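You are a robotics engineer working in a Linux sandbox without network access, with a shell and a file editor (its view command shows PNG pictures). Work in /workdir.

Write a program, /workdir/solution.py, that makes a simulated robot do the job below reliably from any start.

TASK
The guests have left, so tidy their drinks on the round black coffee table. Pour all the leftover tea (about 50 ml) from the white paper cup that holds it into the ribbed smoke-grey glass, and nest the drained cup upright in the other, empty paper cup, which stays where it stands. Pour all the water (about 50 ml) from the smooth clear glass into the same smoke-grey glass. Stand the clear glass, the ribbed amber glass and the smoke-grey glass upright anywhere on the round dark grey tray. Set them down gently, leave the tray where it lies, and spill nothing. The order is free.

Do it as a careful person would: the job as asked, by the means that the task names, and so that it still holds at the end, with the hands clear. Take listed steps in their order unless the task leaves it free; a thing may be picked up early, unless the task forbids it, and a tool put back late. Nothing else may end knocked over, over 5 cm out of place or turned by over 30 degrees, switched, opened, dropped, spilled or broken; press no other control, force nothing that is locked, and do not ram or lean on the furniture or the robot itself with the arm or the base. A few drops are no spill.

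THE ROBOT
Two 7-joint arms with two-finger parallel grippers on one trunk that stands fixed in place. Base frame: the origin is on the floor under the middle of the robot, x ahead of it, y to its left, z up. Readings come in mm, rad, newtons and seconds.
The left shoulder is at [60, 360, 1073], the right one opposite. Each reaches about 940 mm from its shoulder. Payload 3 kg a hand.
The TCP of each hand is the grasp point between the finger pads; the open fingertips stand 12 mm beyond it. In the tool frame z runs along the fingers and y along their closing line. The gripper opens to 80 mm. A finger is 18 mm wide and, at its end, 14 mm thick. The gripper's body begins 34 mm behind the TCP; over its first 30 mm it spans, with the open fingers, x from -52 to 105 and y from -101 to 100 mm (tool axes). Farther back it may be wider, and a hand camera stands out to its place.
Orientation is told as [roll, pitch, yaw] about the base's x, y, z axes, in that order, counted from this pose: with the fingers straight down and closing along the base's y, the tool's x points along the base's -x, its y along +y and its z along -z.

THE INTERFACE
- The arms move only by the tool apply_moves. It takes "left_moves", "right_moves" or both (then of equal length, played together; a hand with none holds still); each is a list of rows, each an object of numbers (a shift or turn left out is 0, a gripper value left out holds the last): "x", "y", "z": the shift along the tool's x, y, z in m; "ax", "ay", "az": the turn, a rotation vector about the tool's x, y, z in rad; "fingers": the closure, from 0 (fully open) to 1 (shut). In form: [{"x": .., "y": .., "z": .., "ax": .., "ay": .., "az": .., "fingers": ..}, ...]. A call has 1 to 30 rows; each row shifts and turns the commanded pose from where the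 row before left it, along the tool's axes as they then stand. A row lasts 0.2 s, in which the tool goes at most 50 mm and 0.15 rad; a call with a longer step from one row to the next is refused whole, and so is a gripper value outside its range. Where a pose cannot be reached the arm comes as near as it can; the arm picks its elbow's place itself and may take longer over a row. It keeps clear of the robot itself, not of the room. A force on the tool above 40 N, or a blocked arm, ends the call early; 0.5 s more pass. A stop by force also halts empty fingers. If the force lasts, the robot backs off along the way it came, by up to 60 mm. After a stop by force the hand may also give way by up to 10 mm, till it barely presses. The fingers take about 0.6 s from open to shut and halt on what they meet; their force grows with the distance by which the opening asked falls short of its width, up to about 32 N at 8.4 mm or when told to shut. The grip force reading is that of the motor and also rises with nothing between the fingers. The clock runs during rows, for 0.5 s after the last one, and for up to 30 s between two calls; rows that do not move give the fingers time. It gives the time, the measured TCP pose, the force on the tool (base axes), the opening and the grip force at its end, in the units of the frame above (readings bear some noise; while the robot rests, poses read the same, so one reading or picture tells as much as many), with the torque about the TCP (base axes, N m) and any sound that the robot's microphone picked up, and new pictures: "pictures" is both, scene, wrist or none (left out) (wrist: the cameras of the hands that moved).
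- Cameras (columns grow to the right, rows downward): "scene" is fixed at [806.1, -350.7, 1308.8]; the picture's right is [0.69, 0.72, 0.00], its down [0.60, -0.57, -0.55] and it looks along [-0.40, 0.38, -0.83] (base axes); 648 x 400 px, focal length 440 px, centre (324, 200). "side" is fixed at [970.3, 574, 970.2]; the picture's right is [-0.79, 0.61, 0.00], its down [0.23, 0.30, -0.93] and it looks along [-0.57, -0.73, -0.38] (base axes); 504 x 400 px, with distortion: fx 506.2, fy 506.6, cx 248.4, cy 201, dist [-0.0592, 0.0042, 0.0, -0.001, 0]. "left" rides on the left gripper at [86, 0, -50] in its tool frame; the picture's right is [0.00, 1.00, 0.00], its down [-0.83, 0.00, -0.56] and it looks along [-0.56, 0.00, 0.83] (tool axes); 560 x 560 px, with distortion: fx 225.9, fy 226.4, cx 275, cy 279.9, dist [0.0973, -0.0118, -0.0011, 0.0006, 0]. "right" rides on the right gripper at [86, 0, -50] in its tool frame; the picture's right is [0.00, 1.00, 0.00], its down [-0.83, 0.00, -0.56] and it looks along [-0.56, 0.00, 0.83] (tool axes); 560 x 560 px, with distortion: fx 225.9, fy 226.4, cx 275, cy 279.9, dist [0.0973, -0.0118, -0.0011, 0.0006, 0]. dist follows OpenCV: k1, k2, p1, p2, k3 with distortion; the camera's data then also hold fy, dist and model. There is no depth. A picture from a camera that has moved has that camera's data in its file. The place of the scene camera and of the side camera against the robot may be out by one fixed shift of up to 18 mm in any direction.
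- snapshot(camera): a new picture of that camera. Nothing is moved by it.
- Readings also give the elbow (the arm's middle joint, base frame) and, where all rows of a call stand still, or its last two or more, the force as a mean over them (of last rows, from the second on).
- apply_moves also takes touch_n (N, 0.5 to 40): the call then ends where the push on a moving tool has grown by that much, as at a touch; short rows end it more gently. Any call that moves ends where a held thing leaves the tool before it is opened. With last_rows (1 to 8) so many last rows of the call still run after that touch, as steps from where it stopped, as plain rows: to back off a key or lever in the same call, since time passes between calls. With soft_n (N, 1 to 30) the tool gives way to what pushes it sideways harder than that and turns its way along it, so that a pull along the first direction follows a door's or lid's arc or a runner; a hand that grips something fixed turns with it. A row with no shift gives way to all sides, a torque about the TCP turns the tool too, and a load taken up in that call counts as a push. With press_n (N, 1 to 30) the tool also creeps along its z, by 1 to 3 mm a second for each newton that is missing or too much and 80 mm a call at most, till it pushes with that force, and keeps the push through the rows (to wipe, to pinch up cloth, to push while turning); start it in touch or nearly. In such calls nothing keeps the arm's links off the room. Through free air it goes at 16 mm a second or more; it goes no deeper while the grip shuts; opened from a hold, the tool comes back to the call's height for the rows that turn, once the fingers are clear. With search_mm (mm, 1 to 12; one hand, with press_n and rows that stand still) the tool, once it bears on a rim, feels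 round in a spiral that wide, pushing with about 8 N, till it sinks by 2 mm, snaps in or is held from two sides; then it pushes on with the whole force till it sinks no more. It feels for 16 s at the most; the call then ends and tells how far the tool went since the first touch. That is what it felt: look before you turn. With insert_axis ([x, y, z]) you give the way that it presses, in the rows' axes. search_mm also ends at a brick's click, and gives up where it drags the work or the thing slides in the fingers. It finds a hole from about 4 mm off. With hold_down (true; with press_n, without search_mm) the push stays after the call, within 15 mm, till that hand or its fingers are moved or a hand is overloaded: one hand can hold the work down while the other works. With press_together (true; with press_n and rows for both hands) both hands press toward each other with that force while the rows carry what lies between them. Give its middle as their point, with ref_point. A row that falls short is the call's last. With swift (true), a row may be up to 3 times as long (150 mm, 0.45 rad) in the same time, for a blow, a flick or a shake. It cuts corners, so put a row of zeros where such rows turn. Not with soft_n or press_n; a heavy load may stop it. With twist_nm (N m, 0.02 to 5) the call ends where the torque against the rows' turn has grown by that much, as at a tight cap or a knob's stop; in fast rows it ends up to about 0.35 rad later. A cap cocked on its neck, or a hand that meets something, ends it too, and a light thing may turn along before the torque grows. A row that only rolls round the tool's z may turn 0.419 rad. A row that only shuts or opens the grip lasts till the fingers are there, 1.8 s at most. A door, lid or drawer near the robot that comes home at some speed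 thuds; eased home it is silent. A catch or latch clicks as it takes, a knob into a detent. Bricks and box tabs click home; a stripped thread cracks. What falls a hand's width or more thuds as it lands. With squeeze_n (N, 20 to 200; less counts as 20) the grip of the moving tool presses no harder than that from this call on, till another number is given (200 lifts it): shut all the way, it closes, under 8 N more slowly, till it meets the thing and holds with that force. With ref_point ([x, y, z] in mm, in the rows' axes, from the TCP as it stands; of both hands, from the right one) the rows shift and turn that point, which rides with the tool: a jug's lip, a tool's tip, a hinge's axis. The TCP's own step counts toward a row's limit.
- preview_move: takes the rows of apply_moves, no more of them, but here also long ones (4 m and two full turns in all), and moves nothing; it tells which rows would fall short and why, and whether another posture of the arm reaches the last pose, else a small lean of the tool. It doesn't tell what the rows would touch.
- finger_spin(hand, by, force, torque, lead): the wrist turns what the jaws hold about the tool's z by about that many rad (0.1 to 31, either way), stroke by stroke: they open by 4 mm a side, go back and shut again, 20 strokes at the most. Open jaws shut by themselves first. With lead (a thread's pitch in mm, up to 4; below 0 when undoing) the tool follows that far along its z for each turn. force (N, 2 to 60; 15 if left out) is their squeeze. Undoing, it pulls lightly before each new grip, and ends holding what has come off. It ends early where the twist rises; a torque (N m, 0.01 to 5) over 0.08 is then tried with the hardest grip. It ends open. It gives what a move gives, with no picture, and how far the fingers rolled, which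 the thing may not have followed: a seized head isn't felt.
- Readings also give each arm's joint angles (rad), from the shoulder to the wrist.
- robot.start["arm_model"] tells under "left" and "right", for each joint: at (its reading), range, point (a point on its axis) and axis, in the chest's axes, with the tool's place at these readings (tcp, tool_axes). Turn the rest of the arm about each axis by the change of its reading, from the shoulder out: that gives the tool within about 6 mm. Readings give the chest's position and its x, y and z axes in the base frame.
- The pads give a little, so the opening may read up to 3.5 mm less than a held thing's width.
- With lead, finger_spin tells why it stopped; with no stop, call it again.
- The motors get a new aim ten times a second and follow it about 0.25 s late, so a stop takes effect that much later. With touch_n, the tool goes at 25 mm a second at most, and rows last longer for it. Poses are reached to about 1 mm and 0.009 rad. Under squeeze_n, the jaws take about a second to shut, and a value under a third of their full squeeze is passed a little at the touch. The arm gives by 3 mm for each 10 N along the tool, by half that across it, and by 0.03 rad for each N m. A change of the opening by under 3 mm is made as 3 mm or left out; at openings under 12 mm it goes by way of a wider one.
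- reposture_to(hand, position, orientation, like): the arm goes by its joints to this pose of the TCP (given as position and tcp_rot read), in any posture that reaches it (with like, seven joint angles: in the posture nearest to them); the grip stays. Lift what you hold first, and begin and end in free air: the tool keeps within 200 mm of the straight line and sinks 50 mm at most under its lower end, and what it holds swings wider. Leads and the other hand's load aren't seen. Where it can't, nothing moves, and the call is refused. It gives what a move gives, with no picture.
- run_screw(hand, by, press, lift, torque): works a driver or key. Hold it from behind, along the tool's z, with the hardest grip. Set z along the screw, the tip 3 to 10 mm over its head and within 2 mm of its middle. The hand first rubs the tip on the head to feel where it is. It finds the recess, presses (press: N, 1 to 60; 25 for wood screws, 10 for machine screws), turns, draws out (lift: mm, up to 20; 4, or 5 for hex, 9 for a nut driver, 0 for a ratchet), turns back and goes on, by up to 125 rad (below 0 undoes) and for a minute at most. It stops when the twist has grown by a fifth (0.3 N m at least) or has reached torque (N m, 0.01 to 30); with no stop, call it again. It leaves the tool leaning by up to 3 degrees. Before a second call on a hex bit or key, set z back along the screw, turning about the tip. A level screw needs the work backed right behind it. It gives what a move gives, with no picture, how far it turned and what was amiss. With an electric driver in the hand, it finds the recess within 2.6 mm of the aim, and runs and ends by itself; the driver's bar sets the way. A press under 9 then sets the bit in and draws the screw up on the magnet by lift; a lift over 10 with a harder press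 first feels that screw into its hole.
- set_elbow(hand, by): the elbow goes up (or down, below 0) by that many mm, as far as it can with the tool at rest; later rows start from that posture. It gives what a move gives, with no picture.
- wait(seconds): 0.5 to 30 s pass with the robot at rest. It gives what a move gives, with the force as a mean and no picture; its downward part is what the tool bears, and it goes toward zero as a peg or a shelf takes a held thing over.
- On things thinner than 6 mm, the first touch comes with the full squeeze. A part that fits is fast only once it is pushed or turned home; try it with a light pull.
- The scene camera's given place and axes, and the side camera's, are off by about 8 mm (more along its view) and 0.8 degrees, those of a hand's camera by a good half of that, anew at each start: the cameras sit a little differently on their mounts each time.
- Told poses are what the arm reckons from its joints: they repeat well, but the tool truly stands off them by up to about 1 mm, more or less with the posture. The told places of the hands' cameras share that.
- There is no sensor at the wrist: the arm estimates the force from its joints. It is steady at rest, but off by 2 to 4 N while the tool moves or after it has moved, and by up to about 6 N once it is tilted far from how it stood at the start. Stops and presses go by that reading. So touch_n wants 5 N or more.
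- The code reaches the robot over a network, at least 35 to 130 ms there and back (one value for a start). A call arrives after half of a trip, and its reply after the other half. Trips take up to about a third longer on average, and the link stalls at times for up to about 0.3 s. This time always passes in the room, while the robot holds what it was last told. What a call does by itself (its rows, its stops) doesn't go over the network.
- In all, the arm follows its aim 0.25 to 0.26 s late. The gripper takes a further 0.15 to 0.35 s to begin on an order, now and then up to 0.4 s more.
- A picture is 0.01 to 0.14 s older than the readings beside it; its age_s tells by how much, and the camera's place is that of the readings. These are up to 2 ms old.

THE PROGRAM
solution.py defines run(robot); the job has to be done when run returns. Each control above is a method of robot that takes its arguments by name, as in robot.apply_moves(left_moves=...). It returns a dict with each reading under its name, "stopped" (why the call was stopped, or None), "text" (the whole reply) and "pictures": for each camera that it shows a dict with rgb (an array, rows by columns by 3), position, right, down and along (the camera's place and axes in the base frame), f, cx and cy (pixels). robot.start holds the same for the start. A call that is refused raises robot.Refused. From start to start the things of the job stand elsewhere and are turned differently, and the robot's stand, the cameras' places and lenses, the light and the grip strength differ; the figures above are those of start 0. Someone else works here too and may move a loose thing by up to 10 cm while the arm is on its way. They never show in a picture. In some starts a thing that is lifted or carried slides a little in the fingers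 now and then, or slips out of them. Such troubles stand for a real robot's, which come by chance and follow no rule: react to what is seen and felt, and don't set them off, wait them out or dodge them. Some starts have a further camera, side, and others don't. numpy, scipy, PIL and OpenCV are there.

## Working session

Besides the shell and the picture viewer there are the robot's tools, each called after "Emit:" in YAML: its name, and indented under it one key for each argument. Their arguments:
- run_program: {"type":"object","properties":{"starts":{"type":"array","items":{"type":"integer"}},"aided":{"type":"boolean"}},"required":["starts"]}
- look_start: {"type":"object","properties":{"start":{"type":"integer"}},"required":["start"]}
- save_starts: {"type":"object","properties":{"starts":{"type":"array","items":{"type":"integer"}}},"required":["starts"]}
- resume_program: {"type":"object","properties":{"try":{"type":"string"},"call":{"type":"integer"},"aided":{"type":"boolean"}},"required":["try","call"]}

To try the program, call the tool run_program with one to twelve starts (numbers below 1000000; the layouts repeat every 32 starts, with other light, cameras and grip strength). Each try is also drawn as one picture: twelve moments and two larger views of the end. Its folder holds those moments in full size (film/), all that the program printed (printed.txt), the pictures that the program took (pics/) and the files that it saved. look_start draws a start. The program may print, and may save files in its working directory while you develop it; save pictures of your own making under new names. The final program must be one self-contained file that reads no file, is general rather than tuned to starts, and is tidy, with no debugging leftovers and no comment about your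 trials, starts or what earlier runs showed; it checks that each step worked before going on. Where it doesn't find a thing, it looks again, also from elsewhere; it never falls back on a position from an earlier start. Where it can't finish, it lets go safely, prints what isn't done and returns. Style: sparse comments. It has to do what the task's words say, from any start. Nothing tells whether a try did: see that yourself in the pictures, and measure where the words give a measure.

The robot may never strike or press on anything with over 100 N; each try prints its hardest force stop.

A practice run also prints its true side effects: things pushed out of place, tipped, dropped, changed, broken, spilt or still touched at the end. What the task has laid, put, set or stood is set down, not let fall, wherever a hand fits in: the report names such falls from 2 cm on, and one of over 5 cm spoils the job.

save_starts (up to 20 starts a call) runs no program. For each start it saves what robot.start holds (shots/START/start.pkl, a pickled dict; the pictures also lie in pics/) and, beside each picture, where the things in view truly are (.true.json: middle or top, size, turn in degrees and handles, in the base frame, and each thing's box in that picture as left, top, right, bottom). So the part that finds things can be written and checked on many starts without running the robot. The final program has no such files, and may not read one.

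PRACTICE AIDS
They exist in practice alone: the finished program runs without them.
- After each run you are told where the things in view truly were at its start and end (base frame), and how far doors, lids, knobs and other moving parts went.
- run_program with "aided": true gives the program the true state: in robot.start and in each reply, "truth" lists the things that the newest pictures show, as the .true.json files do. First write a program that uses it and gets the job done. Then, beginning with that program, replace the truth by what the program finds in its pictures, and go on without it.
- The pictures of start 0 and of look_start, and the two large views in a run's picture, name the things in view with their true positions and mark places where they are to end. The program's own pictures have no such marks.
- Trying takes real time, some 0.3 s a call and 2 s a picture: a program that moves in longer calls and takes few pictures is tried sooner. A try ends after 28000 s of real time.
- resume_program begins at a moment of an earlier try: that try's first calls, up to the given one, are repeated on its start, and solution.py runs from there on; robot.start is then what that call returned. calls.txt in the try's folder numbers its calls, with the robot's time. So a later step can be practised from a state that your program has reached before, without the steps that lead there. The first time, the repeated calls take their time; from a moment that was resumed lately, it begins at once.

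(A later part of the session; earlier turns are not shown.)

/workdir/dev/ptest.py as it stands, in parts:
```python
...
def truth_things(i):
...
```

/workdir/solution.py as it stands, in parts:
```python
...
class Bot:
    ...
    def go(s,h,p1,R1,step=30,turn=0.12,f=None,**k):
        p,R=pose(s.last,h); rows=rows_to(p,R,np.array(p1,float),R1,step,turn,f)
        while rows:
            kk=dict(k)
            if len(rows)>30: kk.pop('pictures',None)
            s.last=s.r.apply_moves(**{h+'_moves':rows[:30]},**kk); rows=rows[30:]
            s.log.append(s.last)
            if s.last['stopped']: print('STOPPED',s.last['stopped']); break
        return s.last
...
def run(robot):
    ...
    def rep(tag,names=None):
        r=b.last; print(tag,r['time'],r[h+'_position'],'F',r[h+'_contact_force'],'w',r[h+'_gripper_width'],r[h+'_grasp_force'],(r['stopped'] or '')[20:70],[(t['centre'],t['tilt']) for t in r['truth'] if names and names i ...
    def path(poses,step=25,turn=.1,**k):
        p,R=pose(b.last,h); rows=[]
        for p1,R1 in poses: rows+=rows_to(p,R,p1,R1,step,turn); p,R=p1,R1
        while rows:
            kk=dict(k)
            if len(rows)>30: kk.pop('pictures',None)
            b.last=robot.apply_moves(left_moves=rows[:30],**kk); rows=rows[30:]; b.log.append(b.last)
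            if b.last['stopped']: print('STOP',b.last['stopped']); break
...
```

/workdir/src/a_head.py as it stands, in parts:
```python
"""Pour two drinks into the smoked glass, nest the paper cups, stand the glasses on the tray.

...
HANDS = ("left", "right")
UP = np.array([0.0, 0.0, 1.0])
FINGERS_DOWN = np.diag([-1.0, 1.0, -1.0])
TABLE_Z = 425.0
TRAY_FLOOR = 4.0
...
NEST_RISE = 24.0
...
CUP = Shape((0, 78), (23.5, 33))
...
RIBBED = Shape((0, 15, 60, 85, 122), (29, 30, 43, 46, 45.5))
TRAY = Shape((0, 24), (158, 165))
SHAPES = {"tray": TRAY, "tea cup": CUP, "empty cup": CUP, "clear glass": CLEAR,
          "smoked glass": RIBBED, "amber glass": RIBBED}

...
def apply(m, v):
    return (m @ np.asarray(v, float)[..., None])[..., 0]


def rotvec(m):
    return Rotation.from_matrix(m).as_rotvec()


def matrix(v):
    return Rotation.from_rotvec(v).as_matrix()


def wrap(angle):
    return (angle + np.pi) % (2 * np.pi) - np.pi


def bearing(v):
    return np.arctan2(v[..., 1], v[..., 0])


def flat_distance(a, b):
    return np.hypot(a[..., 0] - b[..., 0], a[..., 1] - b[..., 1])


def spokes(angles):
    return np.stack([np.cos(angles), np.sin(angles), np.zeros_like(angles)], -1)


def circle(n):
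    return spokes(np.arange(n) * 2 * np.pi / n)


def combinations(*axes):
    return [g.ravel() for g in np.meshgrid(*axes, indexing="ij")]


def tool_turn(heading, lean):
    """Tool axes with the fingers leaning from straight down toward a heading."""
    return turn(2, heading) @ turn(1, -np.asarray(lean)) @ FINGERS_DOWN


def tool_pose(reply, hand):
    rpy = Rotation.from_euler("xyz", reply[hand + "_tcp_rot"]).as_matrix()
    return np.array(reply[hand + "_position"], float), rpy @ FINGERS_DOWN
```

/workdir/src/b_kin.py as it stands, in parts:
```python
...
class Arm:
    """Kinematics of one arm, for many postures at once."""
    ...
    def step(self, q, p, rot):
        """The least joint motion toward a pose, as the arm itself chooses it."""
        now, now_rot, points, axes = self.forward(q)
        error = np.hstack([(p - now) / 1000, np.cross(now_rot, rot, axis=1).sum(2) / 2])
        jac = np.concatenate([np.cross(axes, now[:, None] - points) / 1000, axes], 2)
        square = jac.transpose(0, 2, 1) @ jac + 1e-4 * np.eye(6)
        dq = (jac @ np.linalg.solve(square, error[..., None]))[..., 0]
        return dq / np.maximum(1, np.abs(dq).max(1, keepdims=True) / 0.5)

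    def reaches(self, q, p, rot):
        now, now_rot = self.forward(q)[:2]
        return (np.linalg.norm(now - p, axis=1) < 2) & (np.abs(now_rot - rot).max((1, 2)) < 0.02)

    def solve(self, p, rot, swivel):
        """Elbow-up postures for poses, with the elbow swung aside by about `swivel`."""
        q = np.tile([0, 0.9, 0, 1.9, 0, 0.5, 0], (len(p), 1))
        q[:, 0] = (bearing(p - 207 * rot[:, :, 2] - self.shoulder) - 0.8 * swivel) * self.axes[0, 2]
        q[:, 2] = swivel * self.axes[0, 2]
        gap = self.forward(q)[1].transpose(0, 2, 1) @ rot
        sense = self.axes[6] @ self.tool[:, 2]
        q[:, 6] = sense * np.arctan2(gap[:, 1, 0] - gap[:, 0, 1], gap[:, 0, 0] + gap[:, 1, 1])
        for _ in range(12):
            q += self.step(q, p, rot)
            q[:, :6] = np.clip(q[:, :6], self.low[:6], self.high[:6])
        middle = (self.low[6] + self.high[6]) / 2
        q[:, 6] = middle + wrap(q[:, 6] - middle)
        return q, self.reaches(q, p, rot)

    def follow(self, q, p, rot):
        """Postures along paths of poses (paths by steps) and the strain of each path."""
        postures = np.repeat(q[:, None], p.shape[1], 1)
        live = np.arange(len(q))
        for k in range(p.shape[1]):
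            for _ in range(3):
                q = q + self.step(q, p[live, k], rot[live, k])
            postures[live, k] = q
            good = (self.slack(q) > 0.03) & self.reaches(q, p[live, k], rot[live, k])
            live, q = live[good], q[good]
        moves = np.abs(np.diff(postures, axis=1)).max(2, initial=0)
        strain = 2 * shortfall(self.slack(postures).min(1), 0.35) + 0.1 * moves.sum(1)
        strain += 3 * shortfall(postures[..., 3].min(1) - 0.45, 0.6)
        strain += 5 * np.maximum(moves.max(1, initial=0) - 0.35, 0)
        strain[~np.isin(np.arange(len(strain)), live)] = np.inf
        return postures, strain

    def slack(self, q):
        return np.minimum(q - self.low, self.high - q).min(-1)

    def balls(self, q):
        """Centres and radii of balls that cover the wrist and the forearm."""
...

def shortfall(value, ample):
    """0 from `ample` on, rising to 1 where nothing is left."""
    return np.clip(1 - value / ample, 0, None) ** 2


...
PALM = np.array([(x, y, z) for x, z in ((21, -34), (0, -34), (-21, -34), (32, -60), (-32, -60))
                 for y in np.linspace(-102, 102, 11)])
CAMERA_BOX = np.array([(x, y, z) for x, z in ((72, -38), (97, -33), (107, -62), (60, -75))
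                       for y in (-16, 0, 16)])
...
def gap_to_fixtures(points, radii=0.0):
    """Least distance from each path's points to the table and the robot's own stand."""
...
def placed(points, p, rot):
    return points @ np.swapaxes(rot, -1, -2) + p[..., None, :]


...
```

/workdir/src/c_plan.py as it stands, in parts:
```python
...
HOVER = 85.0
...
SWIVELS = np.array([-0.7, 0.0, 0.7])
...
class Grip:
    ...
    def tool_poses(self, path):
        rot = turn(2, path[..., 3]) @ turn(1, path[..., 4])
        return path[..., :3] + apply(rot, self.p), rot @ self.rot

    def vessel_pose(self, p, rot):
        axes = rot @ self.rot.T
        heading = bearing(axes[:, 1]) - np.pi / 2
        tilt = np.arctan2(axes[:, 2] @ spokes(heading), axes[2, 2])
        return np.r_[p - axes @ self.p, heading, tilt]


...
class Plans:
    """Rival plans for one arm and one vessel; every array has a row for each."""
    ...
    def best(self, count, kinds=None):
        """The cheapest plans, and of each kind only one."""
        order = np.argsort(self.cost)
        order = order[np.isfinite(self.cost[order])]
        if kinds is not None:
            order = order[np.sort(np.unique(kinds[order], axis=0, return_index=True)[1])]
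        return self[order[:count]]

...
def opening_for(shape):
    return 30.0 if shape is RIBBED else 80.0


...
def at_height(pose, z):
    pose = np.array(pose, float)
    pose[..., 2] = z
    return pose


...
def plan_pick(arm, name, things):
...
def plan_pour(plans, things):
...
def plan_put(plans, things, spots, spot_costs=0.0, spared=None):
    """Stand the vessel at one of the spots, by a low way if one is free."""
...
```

```bash
cd /workdir; cat > src/e_motion.py <<'E'
# ---------------------------------------------------------------- motion

class Setback(Exception):
    """A step did not go as planned; the job looks around and tries again."""


def paced(p, rot, step, spin):
    """Poses, one for each row, that ease in and out along a run of poses."""
    turns = rotvec(rot[:-1].transpose(0, 2, 1) @ rot[1:])
    spans = np.maximum(np.linalg.norm(np.diff(p, axis=0), axis=1) / step,
                       np.linalg.norm(turns, axis=1) / spin) + 1e-6
    marks = np.r_[0, np.cumsum(spans)]
    count = int(np.ceil(marks[-1] + (1.5 if marks[-1] > 2 else 0.5)))
    pace = np.minimum(1, np.minimum(np.arange(count), np.arange(count)[::-1]) * 0.4 + 0.4)
    s = np.interp(np.cumsum(pace) / pace.sum() * marks[-1], marks, np.arange(len(marks)))
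    i = np.minimum(s.astype(int), len(turns) - 1)
    share = (s - i)[:, None]
    return p[i] + share * (p[i + 1] - p[i]), rot[i] @ matrix(share * turns[i])


def rows_along(p, rot):
    back = rot[:-1].transpose(0, 2, 1)
    steps = np.hstack([apply(back, np.diff(p, axis=0)) / 1000, rotvec(back @ rot[1:])])
    return [dict(zip(("x", "y", "z", "ax", "ay", "az"), map(float, step))) for step in steps]


class Body:
    """The robot's controls, with the commanded poses kept track of."""

    def __init__(self, robot):
        self.robot = robot
        self.state = robot.start
        self.arms = {hand: Arm(robot.start, hand) for hand in HANDS}
        self.aim = {hand: tool_pose(robot.start, hand) for hand in HANDS}

    def pose(self, hand):
        return tool_pose(self.state, hand)

    def joints(self, hand):
        return np.array(self.state[hand + "_joint angles"])

    def width(self, hand):
        return self.state[hand + "_gripper_width"]

    def squeeze(self, hand):
        return self.state[hand + "_grasp_force"]

    def from_aim(self, hand, p, rot):
        return (np.vstack([self.aim[hand][0], np.reshape(p, (-1, 3))]),
                np.vstack([self.aim[hand][1][None], np.reshape(rot, (-1, 3, 3))]))

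    def move(self, hand, p, rot, step=42.0, spin=0.135, opening=None, pause=0, **options):
        """Go through the poses; returns why the robot stopped early, if it did."""
        p, rot = self.from_aim(hand, *paced(*self.from_aim(hand, p, rot), step, spin))
        rows = rows_along(p, rot) + [{"x": 0.0} for _ in range(pause)]
        if opening is not None:
            rows[0]["fingers"] = 1 - opening / 80
        for part in np.array_split(np.arange(len(rows)), -(-len(rows) // 30)):
            self.state = self.robot.apply_moves(**{hand + "_moves": [rows[i] for i in part]}, **options)
            if self.state["stopped"]:
                self.aim[hand] = self.pose(hand)
                return self.state["stopped"]
        now, now_rot = self.pose(hand)
        drift = rotvec(now_rot @ rot[-1].T)
        if np.linalg.norm(now - p[-1]) > 6 or np.linalg.norm(drift) > 0.05:
            self.aim[hand] = now, now_rot
            return "the arm fell short"
        self.aim[hand] = p[-1] + 0.3 * (now - p[-1]), matrix(0.3 * drift) @ rot[-1]
        return None

    def go(self, hand, p, rot, **options):
        stopped = self.move(hand, p, rot, **options)
        if stopped:
            raise Setback(stopped)

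    def shift(self, hand, offset, **options):
        return self.move(hand, self.aim[hand][0] + offset, self.aim[hand][1], **options)

    def fingers(self, hand, opening, rows=1):
        self.state = self.robot.apply_moves(**{hand + "_moves": [{"fingers": 1 - opening / 80}] * rows})
        if self.state["stopped"]:
            self.aim[hand] = self.pose(hand)

    def can_follow(self, hand, p, rot):
        rows = rows_along(*self.from_aim(hand, p, rot))
        try:
            return "fall short" not in self.robot.preview_move(**{hand + "_moves": rows})["text"]
        except self.robot.Refused:
            return False

    def repose(self, hand, p, rot, q):
        """Take up a posture in free air; False where the robot can't."""
        rpy = Rotation.from_matrix(rot @ FINGERS_DOWN).as_euler("xyz")
        try:
            self.state = self.robot.reposture_to(hand=hand, position=p.tolist(),
                                                 orientation=rpy.tolist(), like=q.tolist())
        except self.robot.Refused as refusal:
            print("REFUSED", refusal)
            return False
        arrived = not self.state["stopped"] and np.linalg.norm(self.pose(hand)[0] - p) < 6
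        self.aim[hand] = (p, rot) if arrived else self.pose(hand)
        return arrived

    def picture(self, camera):
        return self.robot.snapshot(camera=camera)["pictures"][camera]


E
cat > src/f_job.py <<'E'
# ---------------------------------------------------------------- the job

CLEAR_OF_TABLE = TABLE_Z + 265
CAMERA_IN_TOOL = np.array([86.0, 0.0, -50.0])
# Heading off the arm's line, lean, and the camera's distance back from and height over the table.
SURVEY_VIEWS = ((0.0, -0.25, 130, 440), (0.95, -0.1, 190, 370), (0.0, 0.25, 330, 330), (-0.95, -0.1, 190, 370))
TRAY_SPOTS = np.vstack([circle(16) * 92, circle(8) * 50, [0, 0, 0]]) + TRAY_FLOOR * UP


class Job:
    def __init__(self, robot):
        self.body = Body(robot)
        self.eyes = Eyes(self.body)
        self.parked = set()
        self.surveyed = set()
        self.drained = set()
        self.held = None

    @property
    def things(self):
        return self.eyes.things

    # -- moving the empty hands

    def rise(self, hand):
        lack = CLEAR_OF_TABLE - self.body.aim[hand][0][2]
        if lack > 10:
            self.body.shift(hand, lack * UP)

    def take_posture(self, hand, p, rot, costs):
        """Go to the cheapest of these poses that the arm can take."""
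        arm = self.body.arms[hand]
        index, swivel = combinations(np.arange(len(p)), SWIVELS)
        q, reached = arm.solve(p[index], rot[index], swivel)
        gap = np.minimum(gap_to_fixtures(placed(np.vstack([PALM, CAMERA_BOX]), p[index], rot[index])),
                         gap_to_fixtures(arm.balls(q)[0][:, :7], 60.0))
        cost = costs[index] + np.abs(swivel) + 2 * shortfall(arm.slack(q), 0.3)
        cost[~reached | (gap < 15) | (q[:, 3] < 0.7) | (arm.slack(q) < 0.05)] = np.inf
        self.rise(hand)
        self.parked.discard(hand)
        return any(np.isfinite(cost[i]) and self.body.repose(hand, p[index[i]], rot[index[i]], q[i])
                   for i in np.argsort(cost)[:5])

    def park(self, hand):
        """Out of the other arm's way and of the scene camera's sight."""
        if hand in self.parked:
            return
        arm = self.body.arms[hand]
        heading, reach = combinations(arm.side * np.radians([10, 30, 50, 70]), [370, 470])
        p = at_height(arm.shoulder + reach[:, None] * spokes(heading), 980)
        eye = self.body.robot.start["pictures"]["scene"]["position"]
        sight = np.linspace(eye, self.eyes.middle(), 20)
        gap = np.linalg.norm((p + 120 * UP)[:, None] - sight, axis=2).min(1)
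        costs = 6 * shortfall(gap, 380) + 6 * shortfall(flat_distance(p, self.eyes.middle()), 650)
        if self.take_posture(hand, p, tool_turn(heading, 0), costs):
            self.parked.add(hand)

    def free(self, hand):
        self.park(HANDS[1 - HANDS.index(hand)])

    def survey(self, hand, views=SURVEY_VIEWS):
        self.free(hand)
        middle = self.eyes.middle()
        pictures = []
        for swing, lean, back, height in views:
            toward = bearing(middle - self.body.arms[hand].shoulder)
            pull, extra, lift = combinations(np.arange(-100, 301, 50.0), [0, 0.25], [0, 70])
            rot = tool_turn(toward + swing + 0 * pull, lean + extra)
            p = (middle - back * spokes(toward + swing) - pull[:, None] * spokes(toward)
                 + (height + lift)[:, None] * UP - rot @ CAMERA_IN_TOOL)
            if self.take_posture(hand, p, rot, np.abs(pull) / 60 + 3 * extra + lift / 50):
                pictures.append(self.eyes.shot(hand))
        self.eyes.locate(pictures + [self.eyes.shot("scene")])
        self.surveyed.add(hand)

    def nearer_hand(self):
        return min(HANDS, key=lambda h: flat_distance(self.body.arms[h].shoulder, self.eyes.middle()))

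    # -- choosing how to do a step

    def free_spots(self, name, things):
        spots = things["tray"] + TRAY_SPOTS
        gap = np.full(len(spots), 99.0)
        for other, foot in things.items():
            if other not in (name, "tray"):
                gap = np.minimum(gap, flat_distance(spots, foot) - SHAPES[other].rim - SHAPES[name].rim)
        inward = 0.4 * (np.linalg.norm(TRAY_SPOTS, axis=1) < 80)
        return spots[gap > 18], (inward + shortfall(gap, 60))[gap > 18]

    def onward(self, plans, things, spots=None):
        """Extend plans for a vessel in the grip to the end of its handling."""
        name = plans.name
        if name in ("tea cup", "clear glass") and name not in self.drained:
            plans = plan_pour(plans, things)
            plans = plans.best(5, np.c_[plans.pose[:, 3].round(1), plans.grip.rot[:, 2, 2].round(2)])
        if name == "tea cup":
            spot = things["empty cup"] + NEST_RISE * UP
            return plan_put(plans, things, spot[None], spared="empty cup")
        spots, costs = self.free_spots(name, things) if spots is None else (spots, 0.0)
        return plan_put(plans.best(2 if len(spots) > 1 else 12), things, spots, costs)

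    def options(self, name, things, spots=None):
        """Whole plans for a vessel, the best first."""
        found = []
        for hand, arm in self.body.arms.items():
            plans = self.onward(plan_pick(arm, name, things).best(12), things, spots)
            plans.cost += 0 if hand in self.surveyed else 0.8
            plans = plans.best(3, plans.parts["posture"].round(1))
            found += [plans[[i]] for i in range(len(plans))]
        return sorted(found, key=lambda plan: plan.cost[0])

    def options_for_receiver(self):
        """Plans that stand the smoked glass where both drinks can be poured into it."""
        name, things = "smoked glass", self.things
        spots, costs = self.free_spots(name, things)
        sources = [n for n in ("tea cup", "clear glass") if n not in self.drained]
        for source in sources:
            visits = [source] + ["empty cup"] * (source == "tea cup")
            costs = costs + np.min([
                np.maximum(flat_distance(spots, arm.shoulder) - 560, 0) / 50
                + sum(max(flat_distance(things[n], arm.shoulder) - 690, 0) / 15 for n in visits)
                for arm in self.body.arms.values()], axis=0)
        rated = []
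        while np.isfinite(costs).any() and sum(total < 40 for total, _ in rated) < 2:
            i = np.argmin(costs)
            spot, total = spots[i], costs[i]
            costs[flat_distance(spots, spot) < 50] = np.inf
            plans = self.options(name, things, spot[None])
            if plans:
                for source in sources:
                    later = self.options(source, {**things, name: spot})
                    total += later[0].cost[0] if later else 40
                rated.append((total + plans[0].cost[0], plans))
        return min(rated, key=lambda r: r[0])[1] if rated else []

    def replan(self, hand, name, grip):
        pose = grip.vessel_pose(*self.body.aim[hand])
        pose[4] = 0
        return Plans(self.body.arms[hand], name, grip[None], pose[None],
                     self.body.joints(hand)[None], np.zeros(1))

    # -- handling

    def handle(self, options):
        plan = self.approach(options)
        hand, name, grip = plan.arm.hand, plan.name, plan.grip[0]
        self.take(hand, name, grip, plan.parts["reach"][0])
        if "pour" in plan.parts:
            self.carry(hand, name, grip, plan.parts["bring"][0])
            self.pour(hand, name, grip, plan.parts["pour"][0])
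        self.carry(hand, name, grip, plan.parts["carry"][0])
        self.set_down(hand, name, grip, plan.parts["lower"][0])

    def approach(self, options):
        for plan in options:
            hand = plan.arm.hand
            if hand not in self.surveyed:
                self.survey(hand)
            self.free(hand)
            self.rise(hand)
            self.parked.discard(hand)
            p, rot = plan.grip[0].tool_poses(plan.parts["reach"][0, 0])
            high = at_height(p, max(p[2], CLEAR_OF_TABLE))
            if not self.body.repose(hand, high, rot, plan.parts["posture"][0]):
                continue
            ends = [plan.parts[k][0, i] for k, picks in (("reach", [-1]), ("bring", [3, 9, 14, 17]),
                                                         ("pour", [4, 8, 12]), ("right", [4, 8, 12]),
                                                         ("carry", [3, 9, 14, 17]), ("lower", [-1]))
                    if k in plan.parts for i in picks]
            if self.body.can_follow(hand, *plan.grip[0].tool_poses(np.array(ends))):
                self.eyes.check([self.eyes.shot(hand)])
                self.body.go(hand, p, rot, opening=opening_for(SHAPES[plan.name]))
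                return plan
            print("PREVIEW FAILS")
        raise Setback("no way to reach it")

    def take(self, hand, name, grip, reach):
        body, shape = self.body, SHAPES[name]
        self.eyes.check([self.eyes.shot(hand), self.eyes.shot("scene")])
        pose = np.r_[self.things[name], reach[-1, 3:]]
        if flat_distance(pose, reach[-1]) > 8:
            raise Setback("it has been moved")
        p, rot = grip.tool_poses(pose)
        depth = shape.height - grip.p[2]
        body.go(hand, p + (depth + 24) * UP, rot, step=25)
        body.go(hand, p, rot, step=6, touch_n=9)
        if shape is CUP:
            body.fingers(hand, 53, 4)
        else:
            body.fingers(hand, 0)
        self.held = hand, name
        print("took", name, body.width(hand), body.squeeze(hand))

    def carry(self, hand, name, grip, path):
        for leg in (path[:4], path[3:15], path[14:]):
            if np.abs(leg[-1] - leg[0]).max() > 0.01:
                self.body.go(hand, *grip.tool_poses(leg[1:]), step=30 if len(leg) > 4 else 22)
                self.eyes.check([self.eyes.shot(hand)])

    def pour(self, hand, name, grip, path):
        begin = 6 if name == "tea cup" else 8
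        self.eyes.check([self.eyes.shot("scene")])
        self.body.go(hand, *grip.tool_poses(path[1:begin]), step=30, spin=0.12)
        self.eyes.check([self.eyes.shot(hand)])
        self.body.go(hand, *grip.tool_poses(path[begin:]), step=15, spin=0.05, pause=6)
        self.eyes.check([self.eyes.shot(hand)])
        self.drained.add(name)
        self.body.go(hand, *grip.tool_poses(path[-2::-1]), step=30)

    def set_down(self, hand, name, grip, lower):
        body = self.body
        p, rot = grip.tool_poses(lower[-1])
        body.go(hand, p + 12 * UP, rot, step=15)
        if name == "tea cup":
            stop = body.move(hand, p + 1 * UP, rot, step=3, touch_n=5)
        else:
            stop = body.move(hand, p - 6 * UP, rot, step=2.5, touch_n=6)
        print("down", name, body.pose(hand)[0] - p, (stop or "")[:90], body.state[hand + "_contact_force"])
        body.fingers(hand, 24 if SHAPES[name] is RIBBED else 80)
        self.held = None
        self.things[name] = lower[-1, :3]
        body.go(hand, body.aim[hand][0] + HOVER * UP, rot, step=25)
        self.eyes.check([self.eyes.shot(hand)])

    def do(self):
        self.survey(self.nearer_hand())
        for name in ("smoked glass", "tea cup", "clear glass", "amber glass"):
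            for attempt in range(3):
                t = time.time()
                options = self.options_for_receiver() if name == "smoked glass" else self.options(name, self.things)
                print("PLAN", name, round(time.time() - t, 1), [(o.arm.hand, o.cost.round(1)) for o in options])
                try:
                    self.handle(options)
                    break
                except Setback as why:
                    print("SETBACK", name, why)
                    if self.held:
                        self.eyes.shot("scene"); self.eyes.shot(self.held[0]); self.eyes.shot("side")
                        hand = self.held[0]
                        self.body.fingers(hand, 80); self.held = None
                        self.rise(hand)
                    self.survey(self.nearer_hand(), SURVEY_VIEWS[:1])
        self.survey(self.nearer_hand(), SURVEY_VIEWS[:2])


def run(robot):
    job = Job(robot)
    job.do()
E
cat > dev/eyes_truth.py <<'E'
class Eyes:
    def __init__(self, body):
        self.body=body; self.things={}; self.first=True; self.update(body.robot.start['truth'])
    def update(self, truth):
        cups=[]
        for t in truth:
            n=t['name'].replace('used ','').replace('round ',''); c=np.array([t['centre'][0],t['centre'][1],t['foot_top_z'][0]])
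            if 'cup' in n: cups.append(c)
            elif n in SHAPES: self.things[n]=c
        if self.first:
            cups.sort(key=lambda c:np.linalg.norm(c-self.things['amber glass'])); self.first=False
        if len(cups)==2: self.things['tea cup'],self.things['empty cup']=cups
    def middle(self):
        v=np.array([self.things[n] for n in self.things]); return at_height((v.mean(0)+self.things['tray'])/2,TABLE_Z) if not hasattr(self,'m') else self.m
    def shot(self,c):
        self.m=self.middle()
        r=self.body.robot.snapshot(camera=c); return r
    def locate(self,ps):
        for p in ps: self.update(p['truth'])
    check=locate

E
cat > dev/logwrap.py <<'E'

import time, pickle
class Logged:
    def __init__(s,r):
        s._r=r; s.start=r.start; s.Refused=r.Refused; s.log=[('start',{},r.start)]; s.seen={}; s.n=0
    def __getattr__(s,name):
        def call(**k):
            s.n+=1
            r=getattr(s._r,name)(**k); s.log.append((name,k,r))
            if r.get('stopped') and 'as much as was asked' not in r['stopped']: print('  [%d] stopped:'%s.n,r['stopped'][:110])
            if name=='preview_move' and 'fall short' in r['text']: print('  [%d]'%s.n,r['text'][:250])
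            for key in r:
                if 'sound' in key or 'heard' in key or 'micro' in key: print('  [%d] t=%s'%(s.n,r.get('time')),key,r[key])
            return r
        return call
_run=run
def run(robot):
    L=Logged(robot); t=time.time()
    try: _run(L)
    finally:
        pickle.dump(L.log,open('log.pkl','wb')); print('real',round(time.time()-t),'cpu',round(time.process_time()))
E
cat > dev/build.sh <<'E'
#!/bin/bash
cd /workdir
case $1 in
truth) cat src/a_head.py src/b_kin.py src/c_plan.py dev/eyes_truth.py src/e_motion.py src/f_job.py dev/logwrap.py > solution.py;;
log) cat src/[a-f]_*.py dev/logwrap.py > solution.py;;
final) cat src/[a-f]_*.py > solution.py;;
esac
python3 -m py_compile solution.py
E
chmod +x dev/build.sh; dev/build.sh truth
cat > dev/jtest.py <<'E'
import sys; sys.path.insert(0,'/workdir/dev')
from ptest import truth_things, pickle, time
exec(''.join(open('/workdir/src/'+f).read() for f in ('a_head.py','b_kin.py','c_plan.py','e_motion.py','f_job.py')))
class Eyes:
    def __init__(s,b): s.things={}
class R: pass
for i in map(int,sys.argv[1:]):
    r=R(); r.start=pickle.load(open(f'/workdir/shots/{i}/start.pkl','rb')); J=Job(r); J.things.update(truth_things(i)); out=[]; t=time.time()
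    for n in ("smoked glass", "tea cup", "clear glass", "amber glass"):
        o=J.options_for_receiver() if n[0]=='s' else J.options(n,J.things)
        if o:
            J.things[n]=o[0].parts['lower'][0,-1,:3]; J.surveyed.add(o[0].arm.hand); out.append('%s %s %.1f l%.0f'%(n[:3],o[0].arm.hand[0],o[0].cost[0],np.degrees(np.arccos(-o[0].grip.rot[0,2,2]))))
        else: out.append(n[:3]+' NONE')
    print(i,out,round(time.time()-t,1))
E
python3 dev/jtest.py $(seq 0 31)
```

```text
0 ['smo l 0.9 l0', 'tea r 5.5 l20', 'cle l 4.1 l20', 'amb r 0.2 l0'] 9.7
1 ['smo l 0.9 l0', 'tea l 5.3 l20', 'cle r 5.3 l20', 'amb l 0.3 l0'] 5.5
2 ['smo r 0.9 l0', 'tea r 5.8 l30', 'cle r 2.7 l20', 'amb r 0.3 l0'] 8.6
3 ['smo r 0.9 l0', 'tea l 5.6 l30', 'cle r 3.1 l20', 'amb l 1.0 l0'] 9.8
4 ['smo l 0.9 l0', 'tea l 4.5 l30', 'cle l 3.0 l30', 'amb l 0.1 l0'] 5.1
5 ['smo l 0.9 l0', 'tea l 4.5 l30', 'cle l 2.8 l20', 'amb l 0.2 l0'] 5.6
6 ['smo l 0.9 l0', 'tea l 4.7 l30', 'cle l 3.6 l20', 'amb l 0.5 l0'] 8.9
7 ['smo r 0.9 l0', 'tea l 6.6 l30', 'cle r 2.7 l20', 'amb r 0.6 l0'] 7.3
8 ['smo l 0.9 l0', 'tea r 4.7 l20', 'cle r 3.2 l20', 'amb r 0.3 l0'] 6.9
9 ['smo l 0.9 l0', 'tea l 4.2 l30', 'cle l 3.0 l20', 'amb l 0.3 l0'] 6.3
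10 ['smo r 1.2 l0', 'tea NONE', 'cle l 3.9 l20', 'amb l 0.8 l0'] 18.6
11 ['smo l 0.9 l0', 'tea r 4.2 l20', 'cle l 2.9 l20', 'amb l 1.9 l0'] 6.6
12 ['smo l 0.9 l0', 'tea r 7.0 l30', 'cle l 3.7 l20', 'amb r 4.0 l27'] 9.0
13 ['smo l 0.9 l0', 'tea l 3.9 l30', 'cle l 2.8 l20', 'amb l 0.9 l0'] 5.4
14 ['smo l 0.9 l0', 'tea l 6.1 l30', 'cle l 3.4 l20', 'amb l 0.3 l0'] 7.0
15 ['smo l 0.9 l0', 'tea l 3.9 l20', 'cle r 4.4 l30', 'amb l 0.1 l0'] 7.6
16 ['smo l 0.9 l0', 'tea l 4.1 l30', 'cle l 3.0 l20', 'amb l 0.5 l0'] 5.9
17 ['smo l 0.9 l0', 'tea l 4.2 l30', 'cle l 2.8 l20', 'amb l 0.5 l0'] 4.7
18 ['smo r 0.9 l0', 'tea l 5.8 l30', 'cle r 3.1 l20', 'amb l 1.3 l0'] 6.4
19 ['smo l 0.9 l0', 'tea l 4.0 l30', 'cle l 3.0 l20', 'amb l 0.6 l0'] 5.4
20 ['smo l 0.9 l0', 'tea r 5.9 l20', 'cle l 3.6 l20', 'amb r 0.2 l0'] 6.6
21 ['smo l 0.9 l0', 'tea r 7.4 l30', 'cle l 3.3 l20', 'amb l 1.5 l0'] 7.0
22 ['smo l 0.9 l0', 'tea l 5.4 l30', 'cle l 3.4 l20', 'amb l 0.1 l0'] 10.1
23 ['smo r 0.9 l0', 'tea r 6.0 l30', 'cle r 3.5 l20', 'amb l 1.8 l0'] 8.7
24 ['smo l 0.9 l0', 'tea l 4.5 l30', 'cle l 2.8 l20', 'amb l 0.3 l0'] 5.4
25 ['smo r 0.9 l0', 'tea r 5.8 l30', 'cle r 2.8 l20', 'amb r 0.2 l0'] 4.2
26 ['smo l 1.0 l0', 'tea l 3.6 l20', 'cle r 4.4 l20', 'amb l 1.0 l0'] 6.6
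27 ['smo r 0.9 l0', 'tea l 5.8 l30', 'cle r 3.1 l20', 'amb l 1.2 l0'] 6.4
28 ['smo l 0.9 l0', 'tea l 4.1 l30', 'cle l 3.0 l20', 'amb l 0.5 l0'] 5.8
29 ['smo r 1.3 l0', 'tea l 7.8 l30', 'cle r 2.7 l20', 'amb r 0.8 l0'] 6.3
30 ['smo l 0.9 l0', 'tea r 5.6 l20', 'cle l 4.0 l20', 'amb r 0.2 l0'] 7.0
31 ['smo r 0.9 l0', 'tea r 5.8 l30', 'cle r 2.8 l20', 'amb r 0.4 l0'] 8.3
```

```bash
cd /workdir; python3 - <<'E'
import re
s=open('src/b_kin.py').read()
s=s.replace('''        square = jac.transpose(0, 2, 1) @ jac + 1e-4 * np.eye(6)
        dq = (jac @ np.linalg.solve(square, error[..., None]))[..., 0]
        return dq / np.maximum(1, np.abs(dq).max(1, keepdims=True) / 0.5)
''','''        dq = least_motion(jac, error)
        pinned = (q >= self.high) & (dq > 0) | (q <= self.low) & (dq < 0)
        some = pinned.any(1)
        dq[some] = least_motion(jac[some] * ~pinned[some, :, None], error[some])
        return np.clip(q + dq / np.maximum(1, np.abs(dq).max(1, keepdims=True) / 0.5), self.low, self.high)
''')
s=s.replace('''        q[:, 6] = sense * np.arctan2(gap[:, 1, 0] - gap[:, 0, 1], gap[:, 0, 0] + gap[:, 1, 1])
        for _ in range(12):
            q += self.step(q, p, rot)
            q[:, :6] = np.clip(q[:, :6], self.low[:6], self.high[:6])
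        middle = (self.low[6] + self.high[6]) / 2
        q[:, 6] = middle + wrap(q[:, 6] - middle)
''','''        roll = sense * np.arctan2(gap[:, 1, 0] - gap[:, 0, 1], gap[:, 0, 0] + gap[:, 1, 1])
        middle = (self.low[6] + self.high[6]) / 2
        q[:, 6] = middle + wrap(roll - middle)
        for _ in range(12):
            q = self.step(q, p, rot)
''')
s=s.replace("q = q + self.step(q, p[live, k], rot[live, k])","q = self.step(q, p[live, k], rot[live, k])")
s=s.replace("good = (self.slack(q) > 0.03) & self.reaches(q, p[live, k], rot[live, k])","good = self.reaches(q, p[live, k], rot[live, k]) & (q[:, 3] > 0.55)")
s=s.replace('''        strain = 2 * shortfall(self.slack(postures).min(1), 0.35) + 0.1 * moves.sum(1)
''','''        slack = self.slack(postures).min(1)
        strain = 2 * shortfall(slack, 0.35) + 4 * shortfall(slack, 0.05) + 0.1 * moves.sum(1)
''')
s=s.replace('"""The least joint motion toward a pose, as the arm itself chooses it."""','"""Toward a pose by the least joint motion, as the arm itself chooses it."""')
s=s.replace('''def shortfall(value''','''def least_motion(jac, error):
    return apply(jac, np.linalg.solve(jac.transpose(0, 2, 1) @ jac + 1e-4 * np.eye(6), error[..., None])[..., 0])


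def shortfall(value''')
open('src/b_kin.py','w').write(s)
E
python3 dev/jtest.py 10 12 21 29 0; dev/build.sh truth
```

```text
10 ['smo r 1.2 l0', 'tea r 14.9 l20', 'cle l 3.9 l20', 'amb l 0.8 l0'] 7.2
12 ['smo l 0.9 l0', 'tea r 7.1 l30', 'cle l 3.7 l20', 'amb r 4.0 l27'] 7.9
21 ['smo l 0.9 l0', 'tea r 7.4 l30', 'cle l 3.3 l20', 'amb l 1.5 l0'] 8.1
29 ['smo r 1.3 l0', 'tea l 7.8 l30', 'cle r 2.7 l20', 'amb r 0.8 l0'] 7.8
0 ['smo l 0.9 l0', 'tea r 5.5 l20', 'cle l 4.1 l20', 'amb r 0.2 l0'] 8.7
```

Emit:
run_program:
  starts: [0,1,3,10]
  aided: true

```text
start 0: the program ran to its end; ended at 171 s after 126 calls; force stops 0; side effects: none; picture: runs/007_start0/film.png
truly, at the start (base frame, mm): used paper cup middle [503.0, 144.0, 464.0], turned 135.0 degrees; used smoked glass middle [604.0, 106.0, 486.0], turned -127.0 degrees; used paper cup middle [416.0, 99.0, 464.0], turned 135.0 degrees; used clear glass middle [695.0, 11.0, 484.0], turned 135.0 degrees; round tray middle [488.0, -125.0, 437.0], turned 135.0 degrees; used amber glass middle [724.0, -116.0, 486.0], turned 135.0 degrees
truly, at the end (base frame, mm): used paper cup middle [416.0, 99.0, 491.0], turned -123.0 degrees; used smoked glass middle [487.0, -31.0, 490.0], turned -81.0 degrees; used paper cup middle [416.0, 99.0, 464.0], turned 135.0 degrees; used clear glass middle [402.0, -162.0, 488.0], turned 75.0 degrees; round tray middle [488.0, -125.0, 437.0], turned 135.0 degrees; used amber glass middle [575.0, -159.0, 490.0], turned 165.0 degrees; round coffee table middle [528.0, -72.0, 212.0], turned 135.0 degrees
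PLAN smoked glass 8.2 [('right', array([0.3])), ('right', array([0.3])), ('right', array([0.3])), ('left', array([0.9])), ('left', array([0.9])), ('left', array([0.9]))]
took smoked glass 4.0 31.6
down smoked glass [ 0.3 -0.3 -0.3] stopped in row 8 (right hand): the force on the tool changed by as much as was asked; the  [0.0, -0.5, -3.7]
PLAN tea cup 1.3 [('right', array([4.8])), ('right', array([6.1])), ('right', array([6.4])), ('left', array([9.5])), ('left', array([18.3]))]
took tea cup 54.4 4.1
down tea cup [-0.3  0.1  1.5]  [0.8, -0.5, 1.3]
PLAN clear glass 1.8 [('left', array([4.9])), ('right', array([5.7]))]
took clear glass 73.3 32.0
down clear glass [ 0.09691699 -0.29312422  0.2       ] stopped in row 8 (left hand): the force on the tool changed by as much as was asked; the c [0.0, -1.9, -0.9]
PLAN amber glass 0.6 [('right', array([0.2])), ('right', array([0.2]))]
took amber glass 4.0 32.1
down amber glass [ 0.20364935  0.10744212 -0.4       ] stopped in row 8 (right hand): the force on the tool changed by as much as was asked; the  [-0.1, -1.0, -2.8]
real 361 cpu 15

start 1: the program ran to its end; ended at 173 s after 126 calls; force stops 0; side effects: none; picture: runs/007_start1/film.png
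truly, at the start (base frame, mm): used paper cup middle [475.0, -130.0, 464.0], turned -90.0 degrees; used smoked glass middle [438.0, -10.0, 486.0], turned -90.0 degrees; used paper cup middle [567.0, -160.0, 464.0], turned -90.0 degrees; used clear glass middle [432.0, 100.0, 484.0], turned -90.0 degrees; round tray middle [675.0, 50.0, 437.0], turned -90.0 degrees; used amber glass middle [503.0, 210.0, 486.0], turned -90.0 degrees
truly, at the end (base frame, mm): used paper cup middle [567.0, -160.0, 491.0], turned -87.0 degrees; used smoked glass middle [584.0, 51.0, 490.0], turned -92.0 degrees; used paper cup middle [567.0, -160.0, 464.0], turned -89.0 degrees; used clear glass middle [683.0, -26.0, 488.0], turned -86.0 degrees; round tray middle [675.0, 50.0, 437.0], turned -90.0 degrees; used amber glass middle [675.0, 141.0, 490.0], turned 0.0 degrees; round coffee table middle [610.0, 40.0, 212.0], turned -90.0 degrees
PLAN smoked glass 5.6 [('left', array([0.1])), ('left', array([0.1])), ('left', array([0.1])), ('right', array([0.9])), ('right', array([0.9])), ('right', array([0.9]))]
took smoked glass 3.1 29.6
down smoked glass [-0.68960773 -0.18904139  0.        ] stopped in row 8 (left hand): the force on the tool changed by as much as was asked; the c [2.1, -1.1, -1.1]
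PLAN tea cup 0.6 [('left', array([5.3])), ('left', array([5.4])), ('left', array([5.4])), ('right', array([10.7])), ('right', array([18.3])), ('right', array([20.2]))]
took tea cup 54.4 5.3
down tea cup [-0.4 -0.5  2.2]  [2.8, -0.2, 2.9]
PLAN clear glass 0.8 [('right', array([5.2])), ('right', array([5.4])), ('left', array([5.9])), ('left', array([5.9]))]
took clear glass 72.4 29.9
down clear glass [ 0.1 -0.6 10.9] stopped in row 3 (right hand): the force on the tool changed by as much as was asked; the  [-1.5, -2.8, -1.1]
PLAN amber glass 0.3 [('left', array([0.4])), ('left', array([1.]))]
took amber glass 4.8 30.1
down amber glass [ 0.08960773  0.18904139 -0.8       ] stopped in row 8 (left hand): the force on the tool changed by as much as was asked; the c [0.4, 1.4, -2.3]
real 361 cpu 10

start 3: the program ran to its end; ended at 181 s after 130 calls; force stops 0; side effects: none; picture: runs/007_start3/film.png
truly, at the start (base frame, mm): used paper cup middle [344.0, 57.0, 464.0], turned -180.0 degrees; used smoked glass middle [464.0, 94.0, 486.0], turned -180.0 degrees; used paper cup middle [314.0, -35.0, 464.0], turned -180.0 degrees; used clear glass middle [574.0, 100.0, 484.0], turned -180.0 degrees; round tray middle [524.0, -143.0, 437.0], turned -180.0 degrees; used amber glass middle [684.0, 29.0, 486.0], turned -180.0 degrees
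truly, at the end (base frame, mm): used paper cup middle [313.0, -34.0, 492.0], turned 123.0 degrees; used smoked glass middle [524.0, -53.0, 490.0], turned 147.0 degrees; used paper cup middle [313.0, -34.0, 464.0], turned 180.0 degrees; used clear glass middle [524.0, -234.0, 488.0], turned 80.0 degrees; round tray middle [524.0, -143.0, 437.0], turned -180.0 degrees; used amber glass middle [433.0, -144.0, 490.0], turned 121.0 degrees; round coffee table middle [514.0, -78.0, 212.0], turned 180.0 degrees
PLAN smoked glass 9.0 [('right', array([0.1])), ('right', array([0.1])), ('right', array([0.1])), ('left', array([0.9])), ('left', array([0.9])), ('left', array([0.9]))]
took smoked glass 2.9 43.9
down smoked glass [-0.29943366  0.49943366  7.4       ] stopped in row 4 (right hand): the force on the tool changed by as much as was asked; the  [-1.0, 0.5, -2.2]
PLAN tea cup 0.8 [('left', array([5.6])), ('left', array([5.7])), ('left', array([8.5])), ('right', array([14.])), ('right', array([14.5])), ('right', array([14.5]))]
took tea cup 54.1 4.9
down tea cup [ 0.1 -0.4  2.8]  [-0.4, 0.4, 5.9]
PLAN clear glass 1.3 [('right', array([3.1])), ('left', array([3.6])), ('left', array([3.6]))]
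took clear glass 72.3 44.1
down clear glass [-0.1  0.1  0. ] stopped in row 8 (right hand): the force on the tool changed by as much as was asked; the  [-1.6, -0.7, -1.3]
PLAN amber glass 0.7 [('left', array([1.])), ('left', array([1.])), ('right', array([1.2])), ('right', array([1.3]))]
took amber glass 4.4 44.2
down amber glass [ 0.   0.5 -0.4] stopped in row 8 (left hand): the force on the tool changed by as much as was asked; the c [-1.0, -2.2, -0.4]
real 382 cpu 15

start 10: the program ran to its end; ended at 179 s after 128 calls; force stops 0; side effects: paper cup broken; picture: runs/007_start10/film.png
truly, at the start (base frame, mm): used paper cup middle [691.0, -107.0, 464.0], turned 0.0 degrees; used smoked glass middle [571.0, -144.0, 486.0], turned 0.0 degrees; used paper cup middle [721.0, -15.0, 464.0], turned 0.0 degrees; used clear glass middle [461.0, -150.0, 484.0], turned 0.0 degrees; round tray middle [511.0, 93.0, 437.0], turned 0.0 degrees; used amber glass middle [351.0, -79.0, 486.0], turned 0.0 degrees
truly, at the end (base frame, mm): used paper cup middle [733.0, -5.0, 494.0], turned 15.0 degrees; used smoked glass middle [428.0, 59.0, 490.0], turned 91.0 degrees; used paper cup middle [733.0, -5.0, 464.0], turned 1.0 degrees; used clear glass middle [611.0, 51.0, 488.0], turned 41.0 degrees; round tray middle [511.0, 93.0, 437.0], turned 0.0 degrees; used amber glass middle [545.0, 177.0, 490.0], turned 61.0 degrees; round coffee table middle [521.0, 28.0, 212.0], turned 0.0 degrees
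PLAN smoked glass 7.0 [('left', array([0.7])), ('left', array([0.7])), ('left', array([0.8])), ('right', array([1.2])), ('right', array([1.2])), ('right', array([1.2]))]
took smoked glass 3.7 29.3
down smoked glass [ 0.54222714 -1.64312422  0.        ] stopped in row 8 (left hand): the force on the tool changed by as much as was asked; the c [-0.6, 2.4, -3.4]
PLAN tea cup 0.4 [('right', array([15.7])), ('right', array([16.3])), ('right', array([16.4]))]
  [48] stopped: stopped in row 4 (right hand): the held thing left the tool; the commanded pose is now the measured one
  [48] t=66.2 heard crack
took tea cup 53.0 2.2
down tea cup [0.4 0.3 2.4]  [-1.6, 0.8, 4.4]
PLAN clear glass 3.7 [('left', array([3.1])), ('left', array([4.1]))]
took clear glass 72.1 29.1
down clear glass [0.90308301 0.10687578 3.5       ] stopped in row 7 (left hand): the force on the tool changed by as much as was asked; the c [2.3, 2.8, -2.3]
PLAN amber glass 0.8 [('left', array([0.8])), ('left', array([0.8])), ('right', array([1.2])), ('right', array([1.5]))]
took amber glass 3.7 29.0
down amber glass [-0.30687578 -0.09691699 -0.3       ] stopped in row 8 (left hand): the force on the tool changed by as much as was asked; the c [1.4, 1.6, -3.2]
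real 404 cpu 15
```

```bash
cd /workdir; cat > dev/trace.py <<'E'
import pickle, sys, numpy as np
L=pickle.load(open(f'/workdir/runs/{sys.argv[1]}/log.pkl','rb')); a,b=int(sys.argv[2]),int(sys.argv[3]); key=sys.argv[4] if len(sys.argv)>4 else 'zzz'
for i,(n,k,r) in enumerate(L):
    if not a<=i<=b: continue
    h=k.get('hand') or next((x[:-6] for x in k if x.endswith('_moves')),None)
    s='%d %s'%(i,n[:5])
    if n=='snapshot': s+=' '+k['camera']
    if 'time' in r and h: s+=' %s t%.1f %s F%s w%.1f g%.1f %s%s'%(h[0],r['time'],r[h+'_position'],r[h+'_contact_force'],r[h+'_gripper_width'],r[h+'_grasp_force'],'STOP ' if r['stopped'] else '',r.get('heard',''))
    print(s,[([int(v) for v in t['centre']],t['tilt']) for t in r.get('truth',[]) if key in t['name']])
E
python3 dev/trace.py 007_start10 44 66 cup; python3 dev/trace.py 007_start3 19 32 smoked;  python3 dev/trace.py 007_start1 82 101 clear | grep -v snaps
```

```text
44 snaps right [([691, -107, 464], 0), ([721, -15, 464], 0)]
45 snaps scene [([691, -107, 464], 0), ([721, -15, 464], 0)]
46 apply r t61.3 [690.7, -106.8, 526.9] F[-1.0, 1.2, -0.6] w80.1 g0.2  [([691, -107, 464], 0), ([721, -15, 464], 0)]
47 apply r t63.4 [690.7, -106.7, 493.9] F[-1.0, 1.9, 0.2] w80.1 g0.0  [([691, -107, 464], 0), ([721, -15, 464], 0)]
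48 apply r t66.2 [690.2, -106.7, 494.6] F[-0.7, 1.7, 0.1] w53.0 g2.2 STOP crack [([691, -107, 464], 0), ([721, -15, 464], 0)]
49 apply r t68.4 [691.3, -107.3, 635.8] F[-3.4, 3.9, -0.2] w53.4 g2.2  [([692, -107, 605], 0), ([721, -15, 464], 0)]
50 snaps right [([692, -107, 606], 0), ([721, -15, 464], 0)]
51 apply r t71.9 [399.8, 93.0, 635.1] F[2.5, -0.3, -2.6] w53.4 g3.2  [([400, 93, 605], 0), ([721, -15, 464], 0)]
52 snaps right [([400, 92, 605], 0), ([721, -15, 464], 0)]
53 snaps scene [([400, 93, 605], 0), ([721, -15, 464], 0)]
54 apply r t74.3 [401.4, 90.9, 615.4] F[-0.3, -0.5, 0.7] w53.2 g2.1  [([395, 101, 587], 28), ([721, -15, 464], 0)]
55 snaps right [([396, 101, 586], 28), ([721, -15, 464], 0)]
56 apply r t81.0 [421.9, 67.4, 605.6] F[-0.3, -1.0, 0.5] w53.4 g2.4  [([403, 92, 602], 87), ([721, -15, 464], 0)]
57 snaps right [([403, 92, 602], 87), ([721, -15, 464], 0)]
58 apply r t84.8 [399.9, 92.0, 635.6] F[-0.9, 0.2, -1.4] w53.4 g2.1  [([407, 87, 606], 12), ([721, -15, 464], 0)]
59 apply r t86.3 [399.2, 91.8, 643.4] F[-1.1, 0.9, -0.7] w53.4 g2.4  [([406, 86, 614], 13), ([721, -15, 464], 0)]
60 snaps right [([406, 86, 614], 13), ([721, -15, 464], 0)]
61 apply r t89.8 [720.7, -15.5, 644.7] F[-0.6, 2.2, -0.6] w53.4 g2.0  [([726, -9, 615], 12), ([721, -15, 464], 0)]
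62 snaps right [([726, -9, 615], 12), ([721, -15, 464], 0)]
63 apply r t91.3 [720.6, -15.4, 592.3] F[-2.5, 2.2, -0.9] w53.4 g2.2  [([726, -9, 563], 12), ([721, -15, 464], 0)]
64 snaps right [([726, -9, 563], 12), ([721, -15, 464], 0)]
65 apply r t93.9 [721.3, -15.7, 529.9] F[-2.9, 0.6, 1.0] w53.2 g2.1  [([725, -11, 502], 9), ([729, -7, 467], 7)]
66 apply r t95.7 [721.4, -14.7, 520.4] F[-1.6, 0.8, 4.4] w53.7 g4.1  [([726, -11, 495], 8), ([728, -8, 467], 8)]
19 apply r t28.3 [422.0, 104.6, 528.8] F[-1.9, 0.3, -0.2] w2.9 g43.9  [([464, 92, 487], 1)]
20 apply r t29.7 [423.5, 105.3, 573.2] F[-2.1, -0.3, -4.4] w3.6 g45.4  [([463, 94, 522], 1)]
21 snaps right [([464, 93, 523], 2)]
22 apply r t31.8 [493.3, -19.9, 572.8] F[-0.9, 0.2, -2.1] w2.9 g44.0  [([524, -51, 523], 2)]
23 snaps right [([524, -51, 523], 2)]
24 apply r t33.2 [492.8, -19.7, 544.5] F[-2.0, 0.6, -1.8] w2.9 g44.4  [([523, -51, 495], 2)]
25 apply r t34.6 [492.8, -19.6, 540.4] F[-1.0, 0.5, -2.2] w2.9 g44.6 STOP  [([523, -51, 491], 2)]
26 apply r t35.8 [493.0, -19.6, 540.5] F[-1.0, 0.5, 0.9] w23.9 g0.1  [([524, -53, 490], 0)]
27 apply r t37.4 [492.8, -19.4, 625.1] F[-1.3, 0.0, -0.4] w23.9 g0.1  [([524, -53, 490], 0)]
28 snaps right [([524, -53, 490], 0)]
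29 apply r t39.5 [492.5, -19.4, 689.8] F[-0.7, 0.5, 0.3] w23.9 g0.1  [([524, -53, 490], 0)]
30 repos r t43.5 [220.7, -802.0, 980.0] F[-0.2, -0.1, -0.6] w23.9 g0.1  [([524, -53, 490], 0)]
31 repos l t47.0 [461.7, -22.1, 794.8] F[-1.6, -0.3, 0.4] w80.1 g0.2  [([524, -53, 490], 0)]
32 snaps left [([524, -53, 490], 0)]
82 apply r t116.8 [627.9, 35.4, 667.2] F[-1.3, -1.3, -1.6] w72.4 g30.3  [([627, 36, 626], 1)]
85 apply r t119.9 [624.5, 36.8, 612.5] F[0.2, -0.3, -2.6] w72.4 g29.8  [([658, 25, 591], 59)]
87 apply r t125.2 [600.7, 44.9, 611.8] F[-0.2, -2.5, -0.6] w72.1 g29.6  [([639, 32, 618], 97)]
89 apply r t129.3 [628.4, 34.9, 667.7] F[0.5, -2.5, -1.4] w71.4 g27.8  [([624, 37, 625], 9)]
90 apply r t130.1 [628.6, 35.1, 676.0] F[-0.1, -2.2, -1.2] w71.4 g27.5  [([624, 37, 634], 9)]
92 apply r t133.7 [675.7, -42.0, 676.3] F[-1.5, -1.7, 0.7] w71.4 g27.1  [([677, -38, 634], 9)]
94 apply r t135.8 [675.2, -42.5, 570.0] F[-1.7, -0.7, -0.1] w71.1 g26.2  [([677, -38, 520], 8)]
96 apply r t137.2 [675.3, -42.5, 542.5] F[-0.5, -3.3, 0.0] w71.1 g26.0  [([677, -38, 493], 8)]
97 apply r t138.5 [675.1, -42.6, 540.9] F[-1.5, -2.8, -1.1] w71.1 g26.2 STOP  [([676, -38, 491], 8)]
98 apply r t139.5 [675.2, -42.6, 541.0] F[-0.6, -2.9, 0.0] w79.9 g0.1  [([683, -26, 488], 0)]
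99 apply r t141.1 [675.2, -41.8, 625.6] F[-1.8, -3.4, 2.9] w79.9 g0.0  [([683, -26, 488], 0)]
101 apply r t143.0 [675.4, -41.8, 689.5] F[-1.5, -2.4, 1.2] w79.9 g0.0  [([683, -26, 488], 0)]
```

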